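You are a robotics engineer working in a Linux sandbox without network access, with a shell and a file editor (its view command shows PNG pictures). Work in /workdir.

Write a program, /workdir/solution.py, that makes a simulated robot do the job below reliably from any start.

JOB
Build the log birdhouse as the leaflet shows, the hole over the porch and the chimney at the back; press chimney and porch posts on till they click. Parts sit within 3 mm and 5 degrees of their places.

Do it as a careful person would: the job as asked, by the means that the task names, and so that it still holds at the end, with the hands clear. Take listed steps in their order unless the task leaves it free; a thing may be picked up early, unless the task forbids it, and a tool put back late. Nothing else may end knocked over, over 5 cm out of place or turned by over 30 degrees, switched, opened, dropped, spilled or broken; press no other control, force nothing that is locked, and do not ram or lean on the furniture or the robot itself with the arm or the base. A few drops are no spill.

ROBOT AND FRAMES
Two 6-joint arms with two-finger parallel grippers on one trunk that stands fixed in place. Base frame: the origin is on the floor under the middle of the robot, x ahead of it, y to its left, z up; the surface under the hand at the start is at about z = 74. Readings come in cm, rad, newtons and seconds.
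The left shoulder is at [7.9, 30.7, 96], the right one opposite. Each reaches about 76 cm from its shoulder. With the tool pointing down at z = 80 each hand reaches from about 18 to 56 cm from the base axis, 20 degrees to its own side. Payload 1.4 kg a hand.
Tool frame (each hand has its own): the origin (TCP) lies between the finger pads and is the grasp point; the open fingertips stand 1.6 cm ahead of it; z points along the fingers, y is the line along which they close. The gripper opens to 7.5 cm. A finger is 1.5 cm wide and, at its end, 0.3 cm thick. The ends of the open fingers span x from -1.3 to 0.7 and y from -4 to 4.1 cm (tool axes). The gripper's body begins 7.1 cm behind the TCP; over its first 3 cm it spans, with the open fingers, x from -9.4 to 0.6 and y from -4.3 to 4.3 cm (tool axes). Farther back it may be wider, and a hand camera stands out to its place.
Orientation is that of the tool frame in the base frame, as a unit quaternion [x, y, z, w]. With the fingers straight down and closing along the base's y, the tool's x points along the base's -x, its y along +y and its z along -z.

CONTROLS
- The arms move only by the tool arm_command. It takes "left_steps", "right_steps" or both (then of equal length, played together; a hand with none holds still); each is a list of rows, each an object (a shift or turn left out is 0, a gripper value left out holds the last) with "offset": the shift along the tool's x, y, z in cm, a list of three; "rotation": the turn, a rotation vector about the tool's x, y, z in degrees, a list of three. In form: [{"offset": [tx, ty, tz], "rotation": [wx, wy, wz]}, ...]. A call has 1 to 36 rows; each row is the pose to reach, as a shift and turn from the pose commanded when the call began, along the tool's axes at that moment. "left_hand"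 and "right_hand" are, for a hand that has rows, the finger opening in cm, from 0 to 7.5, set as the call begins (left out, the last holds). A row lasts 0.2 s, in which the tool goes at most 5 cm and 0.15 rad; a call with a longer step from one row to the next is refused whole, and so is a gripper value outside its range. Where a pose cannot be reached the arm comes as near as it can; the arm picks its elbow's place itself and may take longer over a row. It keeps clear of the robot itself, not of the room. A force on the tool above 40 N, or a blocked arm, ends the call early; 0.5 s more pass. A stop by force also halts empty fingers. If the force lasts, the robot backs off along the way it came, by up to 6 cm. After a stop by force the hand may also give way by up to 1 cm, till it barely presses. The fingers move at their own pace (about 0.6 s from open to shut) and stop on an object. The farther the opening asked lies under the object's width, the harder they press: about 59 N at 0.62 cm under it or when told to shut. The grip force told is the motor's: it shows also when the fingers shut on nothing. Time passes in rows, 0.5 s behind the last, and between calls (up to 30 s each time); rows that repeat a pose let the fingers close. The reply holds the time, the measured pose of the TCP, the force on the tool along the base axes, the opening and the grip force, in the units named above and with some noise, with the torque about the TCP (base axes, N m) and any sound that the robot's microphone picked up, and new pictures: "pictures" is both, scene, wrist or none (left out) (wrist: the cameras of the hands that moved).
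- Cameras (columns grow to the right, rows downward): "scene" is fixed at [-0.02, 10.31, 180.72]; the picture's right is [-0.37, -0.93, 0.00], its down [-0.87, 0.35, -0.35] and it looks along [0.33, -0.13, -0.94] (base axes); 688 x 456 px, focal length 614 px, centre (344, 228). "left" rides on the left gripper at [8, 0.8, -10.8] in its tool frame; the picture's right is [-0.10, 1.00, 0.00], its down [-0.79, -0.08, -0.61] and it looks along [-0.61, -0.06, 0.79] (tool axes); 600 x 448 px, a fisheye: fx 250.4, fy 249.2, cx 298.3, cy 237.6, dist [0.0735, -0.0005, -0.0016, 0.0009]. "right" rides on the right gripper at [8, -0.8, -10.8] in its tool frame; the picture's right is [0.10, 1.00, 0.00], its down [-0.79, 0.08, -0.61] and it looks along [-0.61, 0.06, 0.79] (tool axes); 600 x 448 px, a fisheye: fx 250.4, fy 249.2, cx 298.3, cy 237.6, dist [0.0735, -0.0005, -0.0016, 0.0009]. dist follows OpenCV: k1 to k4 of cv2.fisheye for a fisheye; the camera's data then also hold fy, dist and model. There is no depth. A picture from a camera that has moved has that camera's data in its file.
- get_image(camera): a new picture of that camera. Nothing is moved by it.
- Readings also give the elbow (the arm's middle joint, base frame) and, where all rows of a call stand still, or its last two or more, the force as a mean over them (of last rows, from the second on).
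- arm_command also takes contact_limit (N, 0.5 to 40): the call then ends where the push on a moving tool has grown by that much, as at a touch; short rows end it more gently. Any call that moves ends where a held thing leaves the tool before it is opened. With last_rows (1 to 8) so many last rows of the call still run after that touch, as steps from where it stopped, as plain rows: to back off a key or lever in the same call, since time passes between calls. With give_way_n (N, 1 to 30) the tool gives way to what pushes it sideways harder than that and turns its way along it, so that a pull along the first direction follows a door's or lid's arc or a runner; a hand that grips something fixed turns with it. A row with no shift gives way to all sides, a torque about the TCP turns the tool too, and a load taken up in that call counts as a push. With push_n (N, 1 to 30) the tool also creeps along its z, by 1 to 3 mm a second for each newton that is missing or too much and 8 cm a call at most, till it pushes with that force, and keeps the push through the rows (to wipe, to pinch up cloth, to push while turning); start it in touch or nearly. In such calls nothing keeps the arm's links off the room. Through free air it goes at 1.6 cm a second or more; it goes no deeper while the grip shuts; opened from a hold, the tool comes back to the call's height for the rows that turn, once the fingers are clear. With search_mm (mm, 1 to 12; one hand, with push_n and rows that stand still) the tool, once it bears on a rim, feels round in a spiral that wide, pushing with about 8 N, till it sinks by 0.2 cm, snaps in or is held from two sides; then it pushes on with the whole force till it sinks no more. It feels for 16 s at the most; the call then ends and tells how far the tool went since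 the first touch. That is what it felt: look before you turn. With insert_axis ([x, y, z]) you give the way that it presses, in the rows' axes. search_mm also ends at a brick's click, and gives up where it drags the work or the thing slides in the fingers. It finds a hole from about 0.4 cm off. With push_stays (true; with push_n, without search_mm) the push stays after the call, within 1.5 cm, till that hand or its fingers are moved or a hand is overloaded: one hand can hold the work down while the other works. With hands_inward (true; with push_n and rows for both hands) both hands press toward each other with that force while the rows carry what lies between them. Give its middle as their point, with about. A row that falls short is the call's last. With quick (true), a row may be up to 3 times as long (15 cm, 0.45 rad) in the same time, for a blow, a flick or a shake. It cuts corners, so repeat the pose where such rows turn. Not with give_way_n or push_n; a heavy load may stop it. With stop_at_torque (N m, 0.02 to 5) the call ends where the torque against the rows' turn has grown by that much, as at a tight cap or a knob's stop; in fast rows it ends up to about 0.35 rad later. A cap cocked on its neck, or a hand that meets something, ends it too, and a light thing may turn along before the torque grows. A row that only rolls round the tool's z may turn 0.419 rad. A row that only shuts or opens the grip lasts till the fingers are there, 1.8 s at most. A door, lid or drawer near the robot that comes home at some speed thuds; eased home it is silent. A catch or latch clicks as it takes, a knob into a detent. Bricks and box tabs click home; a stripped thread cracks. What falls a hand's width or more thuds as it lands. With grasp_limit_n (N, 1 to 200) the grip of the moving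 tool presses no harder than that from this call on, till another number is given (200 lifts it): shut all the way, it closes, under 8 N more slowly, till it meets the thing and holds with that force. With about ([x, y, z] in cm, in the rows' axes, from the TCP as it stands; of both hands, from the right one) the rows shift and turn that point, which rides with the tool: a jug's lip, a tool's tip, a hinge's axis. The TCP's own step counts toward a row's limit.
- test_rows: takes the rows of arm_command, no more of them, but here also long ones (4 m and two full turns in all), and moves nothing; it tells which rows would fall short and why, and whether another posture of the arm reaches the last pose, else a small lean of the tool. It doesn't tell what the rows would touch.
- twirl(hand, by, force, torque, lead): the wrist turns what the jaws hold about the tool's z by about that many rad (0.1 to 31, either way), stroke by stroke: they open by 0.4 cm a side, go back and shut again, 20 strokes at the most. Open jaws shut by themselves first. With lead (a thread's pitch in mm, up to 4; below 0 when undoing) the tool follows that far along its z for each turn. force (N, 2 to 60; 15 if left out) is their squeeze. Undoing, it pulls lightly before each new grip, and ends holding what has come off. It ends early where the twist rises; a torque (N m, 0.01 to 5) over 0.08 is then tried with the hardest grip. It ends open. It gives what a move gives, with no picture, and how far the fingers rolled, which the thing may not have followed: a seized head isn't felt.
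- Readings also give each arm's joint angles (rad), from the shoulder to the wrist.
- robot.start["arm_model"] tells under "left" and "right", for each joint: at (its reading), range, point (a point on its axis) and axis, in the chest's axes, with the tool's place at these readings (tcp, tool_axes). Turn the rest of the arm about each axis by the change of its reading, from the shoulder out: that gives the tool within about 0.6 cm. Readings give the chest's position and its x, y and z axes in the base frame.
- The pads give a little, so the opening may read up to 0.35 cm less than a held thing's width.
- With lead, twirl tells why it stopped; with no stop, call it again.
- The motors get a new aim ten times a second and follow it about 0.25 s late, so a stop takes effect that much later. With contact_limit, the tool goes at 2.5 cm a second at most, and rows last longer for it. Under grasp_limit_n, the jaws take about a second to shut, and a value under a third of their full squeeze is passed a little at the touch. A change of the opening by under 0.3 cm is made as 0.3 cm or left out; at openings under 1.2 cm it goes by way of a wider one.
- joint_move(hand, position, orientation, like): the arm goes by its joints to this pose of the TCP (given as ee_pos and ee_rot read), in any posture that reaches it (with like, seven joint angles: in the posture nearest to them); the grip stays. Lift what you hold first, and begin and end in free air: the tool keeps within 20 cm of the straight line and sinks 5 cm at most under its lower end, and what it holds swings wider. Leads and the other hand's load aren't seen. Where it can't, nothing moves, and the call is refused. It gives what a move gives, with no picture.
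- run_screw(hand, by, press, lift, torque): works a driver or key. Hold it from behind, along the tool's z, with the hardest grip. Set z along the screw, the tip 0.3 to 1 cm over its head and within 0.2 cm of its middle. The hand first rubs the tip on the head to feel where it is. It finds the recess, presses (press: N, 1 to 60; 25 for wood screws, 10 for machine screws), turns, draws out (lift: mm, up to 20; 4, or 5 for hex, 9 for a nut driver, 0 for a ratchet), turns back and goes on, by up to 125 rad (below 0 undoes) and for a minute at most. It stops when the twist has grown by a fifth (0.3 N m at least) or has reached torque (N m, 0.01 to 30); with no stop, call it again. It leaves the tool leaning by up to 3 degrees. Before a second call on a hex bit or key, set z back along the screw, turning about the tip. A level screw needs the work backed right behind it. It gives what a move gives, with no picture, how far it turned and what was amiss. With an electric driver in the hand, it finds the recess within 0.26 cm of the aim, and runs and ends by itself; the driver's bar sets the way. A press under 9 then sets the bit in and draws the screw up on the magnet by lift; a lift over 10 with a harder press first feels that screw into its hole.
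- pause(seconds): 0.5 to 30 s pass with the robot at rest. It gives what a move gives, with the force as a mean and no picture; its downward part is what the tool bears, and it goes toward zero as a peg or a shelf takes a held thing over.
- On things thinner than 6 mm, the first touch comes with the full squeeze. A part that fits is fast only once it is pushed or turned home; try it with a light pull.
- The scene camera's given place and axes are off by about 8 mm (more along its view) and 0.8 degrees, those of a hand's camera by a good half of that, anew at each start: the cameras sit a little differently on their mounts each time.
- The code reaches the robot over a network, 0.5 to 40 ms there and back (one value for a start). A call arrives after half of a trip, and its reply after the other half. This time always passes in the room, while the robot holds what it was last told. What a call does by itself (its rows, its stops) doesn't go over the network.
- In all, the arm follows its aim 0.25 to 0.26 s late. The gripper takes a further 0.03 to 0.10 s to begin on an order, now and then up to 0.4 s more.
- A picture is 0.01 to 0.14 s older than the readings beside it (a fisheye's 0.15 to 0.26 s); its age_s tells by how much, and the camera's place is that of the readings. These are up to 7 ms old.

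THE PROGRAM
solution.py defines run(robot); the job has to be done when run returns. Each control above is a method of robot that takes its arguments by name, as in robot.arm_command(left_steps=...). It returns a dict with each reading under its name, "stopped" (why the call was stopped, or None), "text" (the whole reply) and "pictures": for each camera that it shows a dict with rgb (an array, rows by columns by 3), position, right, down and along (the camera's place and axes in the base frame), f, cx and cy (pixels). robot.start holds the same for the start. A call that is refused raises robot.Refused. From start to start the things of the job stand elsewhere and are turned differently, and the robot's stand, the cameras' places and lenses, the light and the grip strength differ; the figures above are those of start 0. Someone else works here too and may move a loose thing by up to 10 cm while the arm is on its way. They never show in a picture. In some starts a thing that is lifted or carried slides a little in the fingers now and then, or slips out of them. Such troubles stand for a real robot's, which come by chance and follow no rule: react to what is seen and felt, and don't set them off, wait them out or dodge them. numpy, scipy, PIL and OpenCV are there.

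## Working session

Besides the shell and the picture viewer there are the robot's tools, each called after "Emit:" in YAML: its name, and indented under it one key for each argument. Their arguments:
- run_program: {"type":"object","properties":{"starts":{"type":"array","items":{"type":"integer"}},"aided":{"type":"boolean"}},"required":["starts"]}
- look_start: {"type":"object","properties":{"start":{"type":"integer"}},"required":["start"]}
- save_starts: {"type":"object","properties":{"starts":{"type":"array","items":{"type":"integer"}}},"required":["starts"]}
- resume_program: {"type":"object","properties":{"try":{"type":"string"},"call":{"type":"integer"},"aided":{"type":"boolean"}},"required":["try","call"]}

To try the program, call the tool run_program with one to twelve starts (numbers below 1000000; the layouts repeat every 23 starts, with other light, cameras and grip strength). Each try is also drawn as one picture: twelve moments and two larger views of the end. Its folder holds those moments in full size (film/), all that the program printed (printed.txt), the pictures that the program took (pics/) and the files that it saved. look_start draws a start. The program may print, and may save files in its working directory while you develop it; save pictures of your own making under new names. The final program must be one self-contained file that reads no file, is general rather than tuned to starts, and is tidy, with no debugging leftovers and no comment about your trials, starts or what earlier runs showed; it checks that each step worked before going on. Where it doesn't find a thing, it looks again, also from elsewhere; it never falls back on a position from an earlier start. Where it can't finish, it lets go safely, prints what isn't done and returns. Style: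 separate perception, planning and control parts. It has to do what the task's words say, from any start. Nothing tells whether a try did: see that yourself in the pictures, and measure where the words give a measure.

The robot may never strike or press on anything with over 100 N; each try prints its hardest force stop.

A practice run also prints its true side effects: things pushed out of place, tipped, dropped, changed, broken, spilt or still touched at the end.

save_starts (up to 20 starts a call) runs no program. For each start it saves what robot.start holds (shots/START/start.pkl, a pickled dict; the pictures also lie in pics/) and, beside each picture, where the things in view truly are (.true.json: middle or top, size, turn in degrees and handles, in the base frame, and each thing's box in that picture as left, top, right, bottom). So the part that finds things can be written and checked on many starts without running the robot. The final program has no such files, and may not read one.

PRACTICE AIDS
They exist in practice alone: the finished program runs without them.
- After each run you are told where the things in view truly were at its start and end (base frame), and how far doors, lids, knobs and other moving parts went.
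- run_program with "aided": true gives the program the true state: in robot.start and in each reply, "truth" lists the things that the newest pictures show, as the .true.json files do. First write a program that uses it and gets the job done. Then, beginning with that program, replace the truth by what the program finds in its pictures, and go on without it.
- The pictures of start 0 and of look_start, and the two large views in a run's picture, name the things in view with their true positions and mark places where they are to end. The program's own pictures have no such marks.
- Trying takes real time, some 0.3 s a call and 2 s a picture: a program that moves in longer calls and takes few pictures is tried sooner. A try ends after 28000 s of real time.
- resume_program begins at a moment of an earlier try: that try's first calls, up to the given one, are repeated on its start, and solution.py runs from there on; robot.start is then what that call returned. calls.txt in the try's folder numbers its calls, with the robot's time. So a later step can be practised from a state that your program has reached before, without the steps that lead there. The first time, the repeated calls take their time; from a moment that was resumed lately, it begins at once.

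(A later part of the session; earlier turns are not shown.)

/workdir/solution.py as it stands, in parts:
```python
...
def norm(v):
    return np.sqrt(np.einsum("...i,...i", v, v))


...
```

```bash
cd /workdir && ./py finals.py 065_start150 43.0 -4.5 -75 065_start129 47.0 -1.2 -68 065_start130 45.5 3.2 -91 065_start131 45.1 -12.4 -77 065_start132 45.8 -1.0 -65 065_start133 48.6 -9.5 -32 065_start134 46.6 -4.6 -48 065_start135 44.6 -1.1 -68 065_start136 44.9 -4.7 -67 065_start137 45.2 -5.4 -77 065_start138 40.3 -11.0 136 065_start139 48.9 -3.8 157
python3 - <<'E'
from PIL import Image, ImageDraw
import glob, numpy as np
runs=sorted(glob.glob('runs/065_start1*'))
W,H=480,358
M=Image.new('RGB',(W*4,H*3))
for i,r in enumerate(runs):
    fs=sorted(glob.glob(r+'/pics/*t.png'),key=lambda f:int(f.split('/')[-1].split('_')[0]))
    im=Image.open(fs[-1]).convert('RGB').rotate(180).resize((W,H),Image.LANCZOS)
    ImageDraw.Draw(im).text((4,4),r[-3:]+' '+fs[-1].split('/')[-1],fill=(255,255,0))
    M.paste(im,((i%4)*W,(i//4)*H))
M.save('/tmp/m2.png')
W,H=480,360
M=Image.new('RGB',(W*4,H*3))
for i,r in enumerate(runs):
    f=sorted(glob.glob(r+'/film/11_*'))[0]
    im=Image.open(f).convert('RGB').crop((170,40,490,280)).resize((W,H),Image.LANCZOS)
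    ImageDraw.Draw(im).text((4,4),r[-3:],fill=(255,255,0))
    M.paste(im,((i%4)*W,(i//4)*H))
M.save('/tmp/m3.png')
D={150:((43.0,-4.5,-75),[(49.4,-2.8),(43.8,1.5),(46.7,-9.1),(41.3,-5.0),(41.2,-5.0),(46.8,-9.1),(43.8,1.4),(49.3,-2.7),(41.2,-4.9),(49.4,-2.7),(45.3,-3.9)]),
129:((47.0,-1.2,-68),[(45.4,-1.9),(47.1,4.8),(51.2,-5.4),(53.1,1.3),(45.3,-1.9),(51.4,-5.4),(45.2,-1.8),(53.1,1.4),(49.1,-0.3)]),
130:((45.5,3.2,-91),[(43.7,3.2),(48.0,8.6),(47.9,8.7),(52.1,3.1),(43.6,3.1),(47.9,8.6),(47.7,-2.3),(47.8,-2.3),(43.7,3.1),(43.6,3.2),(48.0,3.1)]),
131:((45.1,-12.4,-77),[(51.5,-11.0),(46.1,-6.5),(48.6,-17.2),(43.3,-12.8),(46.2,-6.5),(48.7,-17.2)]),
132:((45.8,-1.0,-65),[(45.7,4.9),(50.3,-5.0),(44.1,-1.7),(44.1,-1.8),(50.2,-5.0),(45.6,5.0),(44.2,-1.8),(51.8,1.7),(45.7,5.0),(47.9,-0.1),(36.6,0.2)]),
133:((48.6,-9.5,-32),[(47.7,-11.0),(52.1,-3.9),(54.6,-10.4),(45.2,-4.6),(47.7,-11.1),(52.1,-4.0),(54.5,-10.4),(52.1,-3.8),(47.6,-11.0)]),
134:((46.6,-4.6,-48),[(45.1,-5.8),(45.2,-5.8),(52.1,-7.1),(52.0,-7.1),(51.6,-0.2),(51.5,-0.2),(44.7,1.1)]),
135:((44.6,-1.1,-68),[(43.0,-1.8),(44.9,4.9),(44.8,4.9),(43.0,-1.7),(50.7,1.4),(48.9,-5.3),(49.0,-5.3),(42.9,-1.8),(50.8,1.4),(46.8,-0.2),(35.5,0.6)]),
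136:((44.9,-4.7,-67),[(51.0,-2.1),(44.9,1.4),(49.2,-8.7),(43.2,-5.4),(43.2,-5.3),(49.2,-8.8),(44.8,1.3),(51.0,-2.0),(45.0,1.4),(50.9,-2.1)]),
137:((45.2,-5.4,-77),[(51.7,-4.0),(43.5,-5.9),(46.3,0.4),(46.3,0.5),(43.4,-5.8),(51.6,-3.9),(48.8,-10.2),(43.5,-5.8),(48.9,-10.3),(48.8,-10.3),(51.6,-4.0),(43.4,-5.9)]),
138:((40.3,-11.0,136),[(41.6,-9.7),(35.6,-15.8),(42.5,-16.6),(34.7,-8.9),(35.6,-15.7),(41.5,-9.7),(35.7,-15.8),(42.6,-16.6),(41.5,-9.8)]),
139:((48.9,-3.8,157),[(46.3,-9.9),(49.6,-2.2),(42.9,-3.9),(42.8,-3.9),(46.4,-10.0),(46.4,-9.9),(53.0,-8.2),(49.6,-2.1),(53.1,-8.1),(49.5,-2.2)])}
T=np.array([(0,-1.8),(0,6.6),(5.5,2.4),(-5.5,2.4),(0,2.4),(5.04,-7.78),(-5.04,-7.78)])
for s,((x,y,w),P) in D.items():
    w=np.radians(w);R=np.array([[np.cos(w),-np.sin(w)],[np.sin(w),np.cos(w)]])
    L=(np.array(P)-(x,y))@R
    print(s,'max off, cm',np.linalg.norm(L[:,None]-T,axis=2).min(1).max().round(2))
E
cmp solution.py /tmp/solution_final_v4.py && for r in runs/065_*; do cmp $r/solution.py solution.py; done; grep -c "held thing left" runs/065_*/printed.txt | grep -v ':0'; grep -n -E "open\(|pickle|truth|imwrite|np\.save|np\.load|RESUME" solution.py; grep -n "^import\|^from" solution.py
```

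```text
150 max off, cm 0.12
129 max off, cm 0.15
130 max off, cm 0.17
131 max off, cm 0.1
132 max off, cm 0.14
133 max off, cm 0.1
134 max off, cm 0.16
135 max off, cm 0.14
136 max off, cm 0.16
137 max off, cm 0.15
138 max off, cm 0.13
139 max off, cm 0.15
runs/065_start133/printed.txt:1
runs/065_start135/printed.txt:2
runs/065_start136/printed.txt:1
runs/065_start137/printed.txt:1
7:import contextlib
8:import functools
9:import itertools
10:from collections import Counter
12:import cv2
13:import numpy as np
14:from scipy.sparse.csgraph import dijkstra
15:from scipy.spatial import ConvexHull
16:from scipy.spatial.distance import cdist
17:from scipy.spatial.transform import Rotation
```

View /tmp/m1.png

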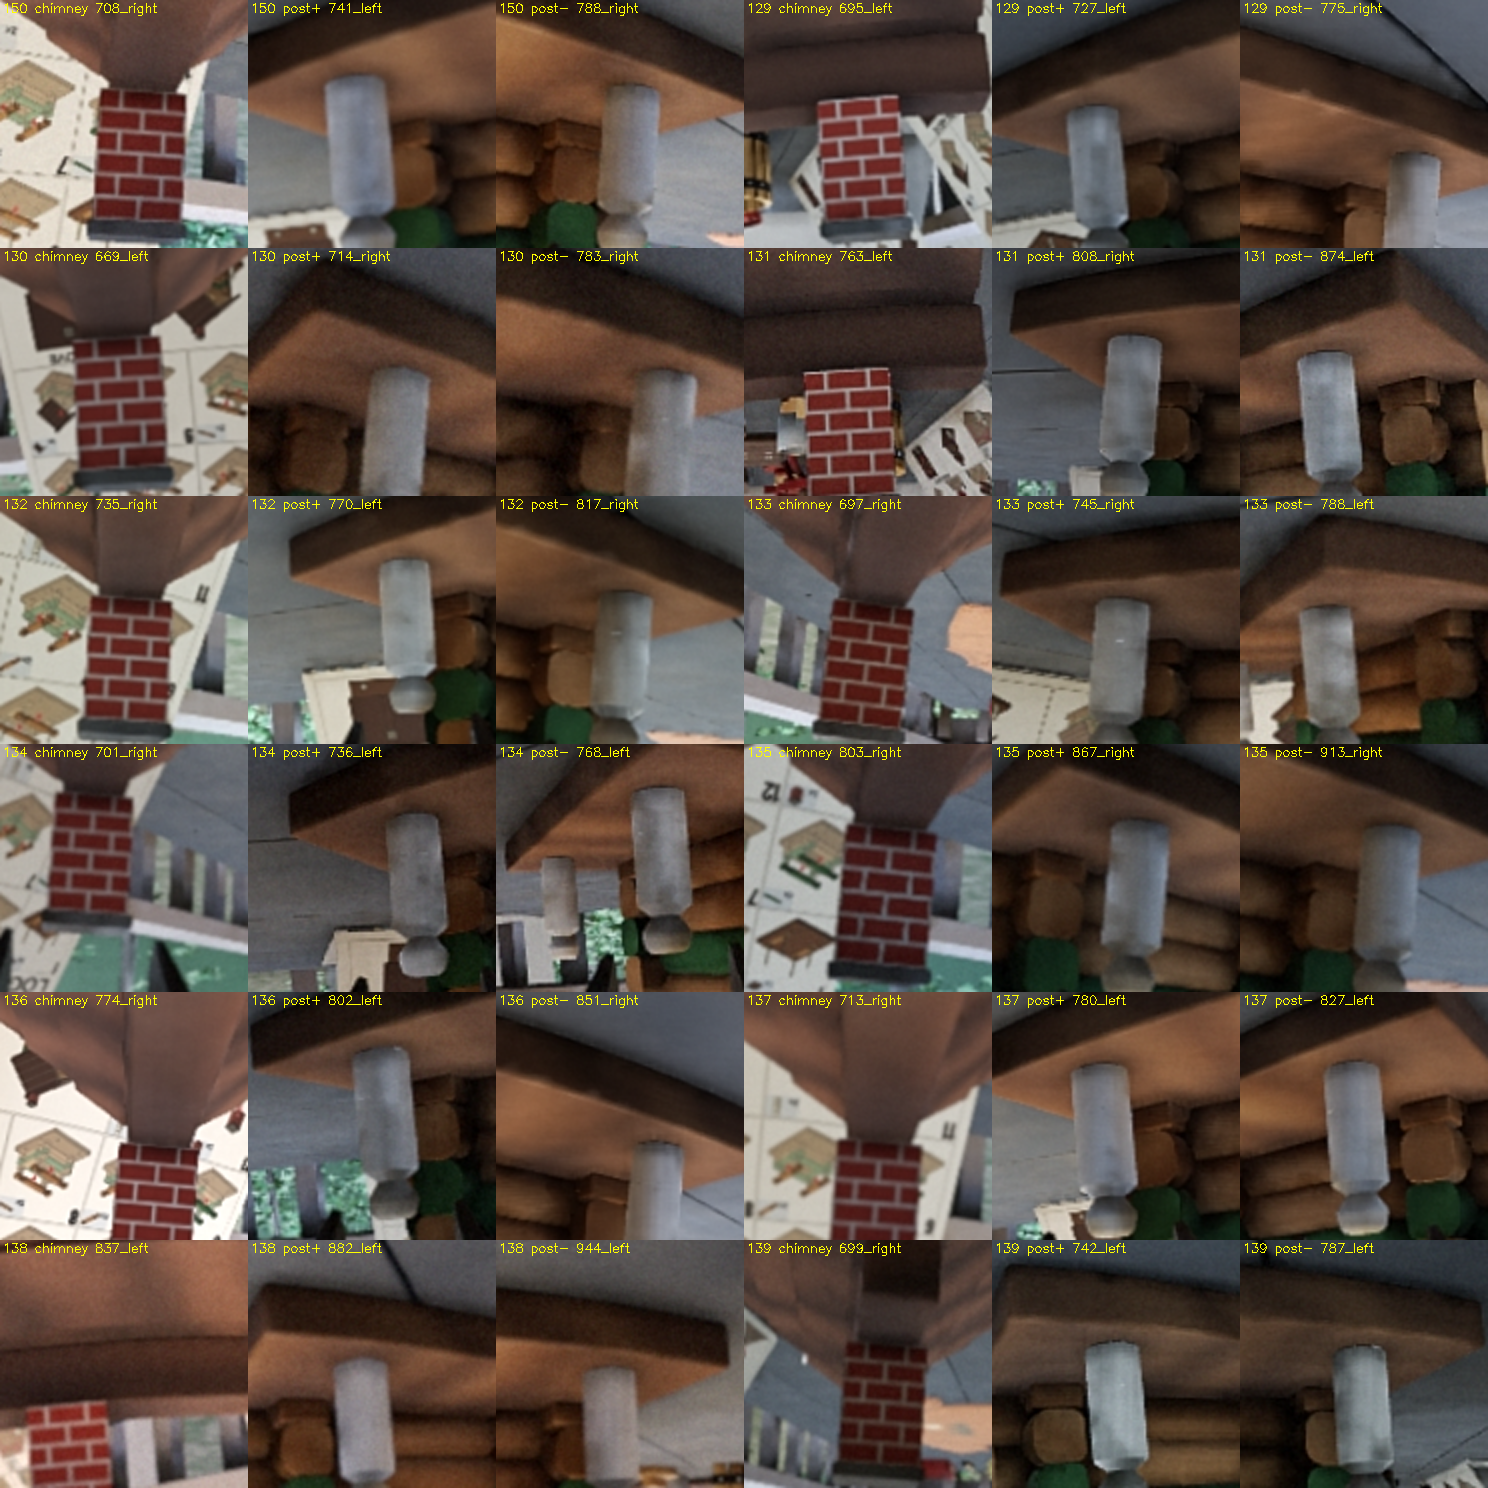

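View /tmp/m2.png

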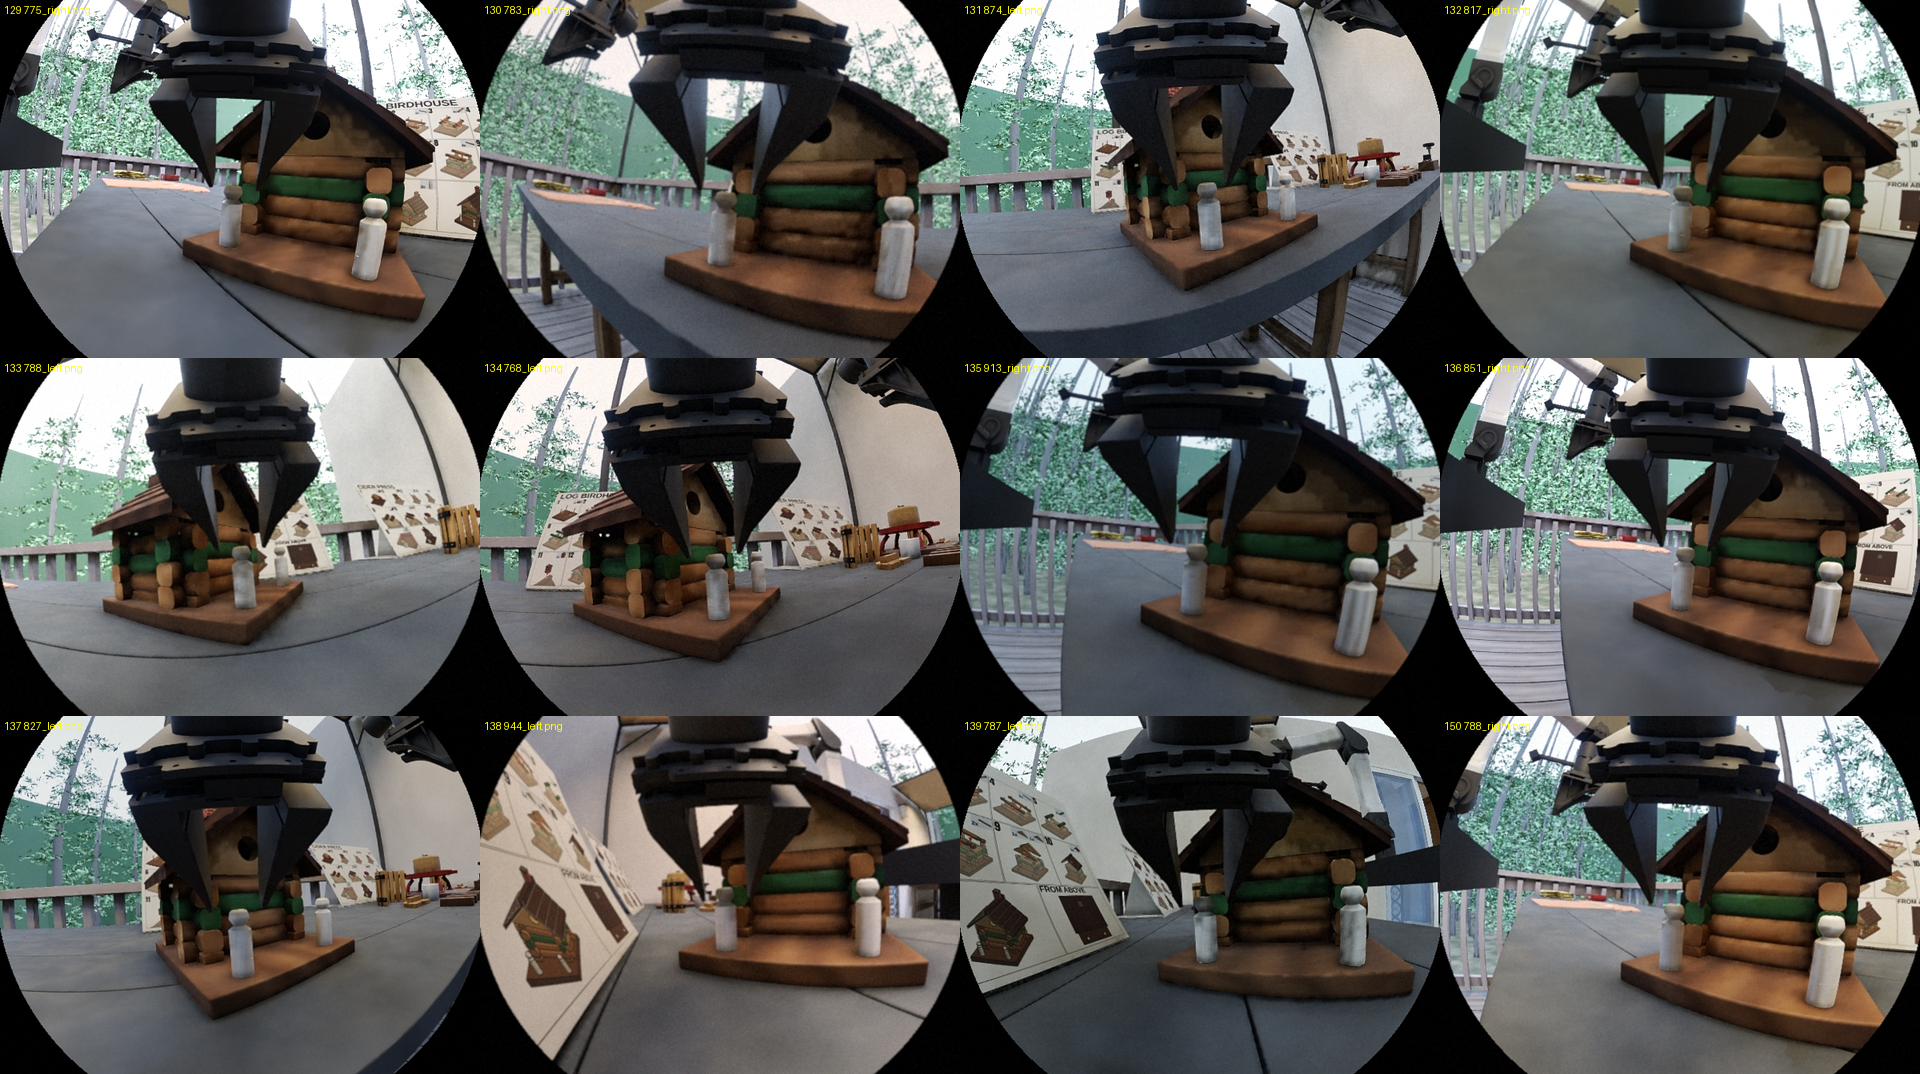

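View /tmp/m3.png

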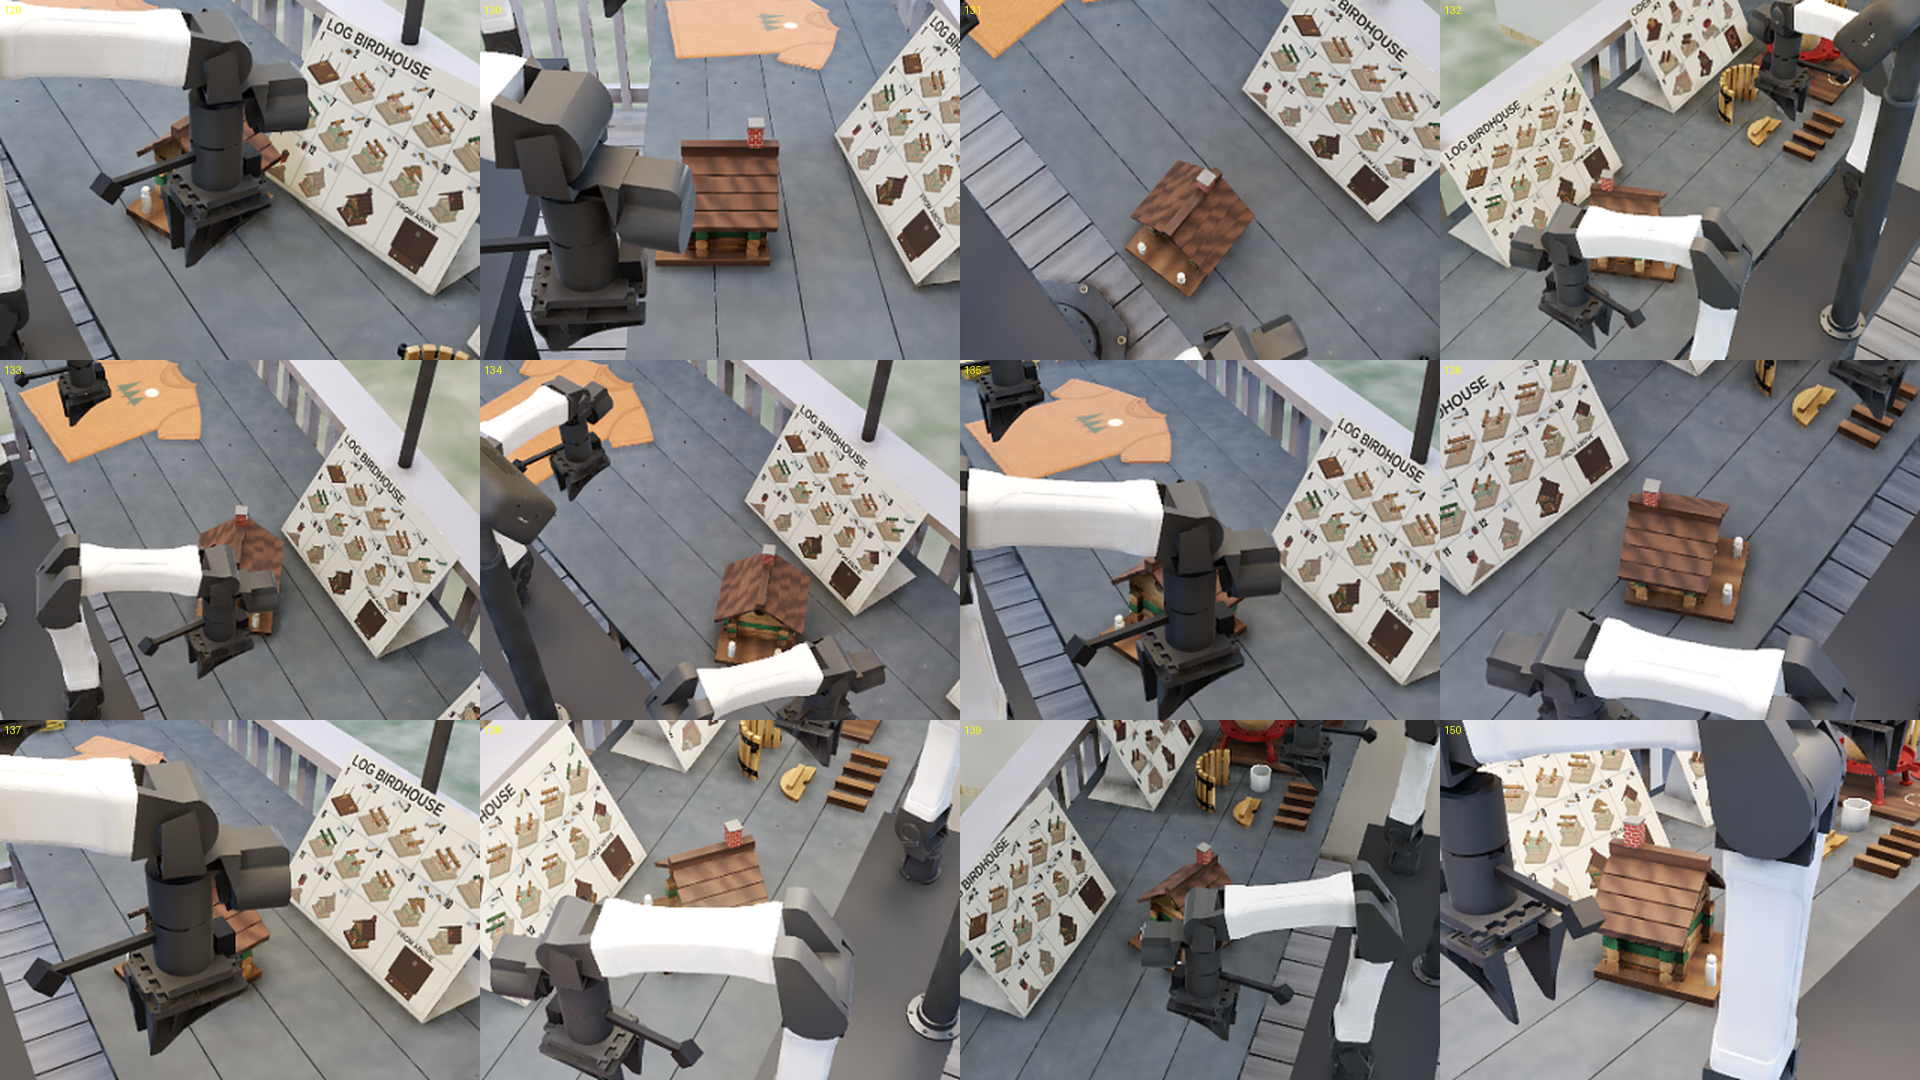

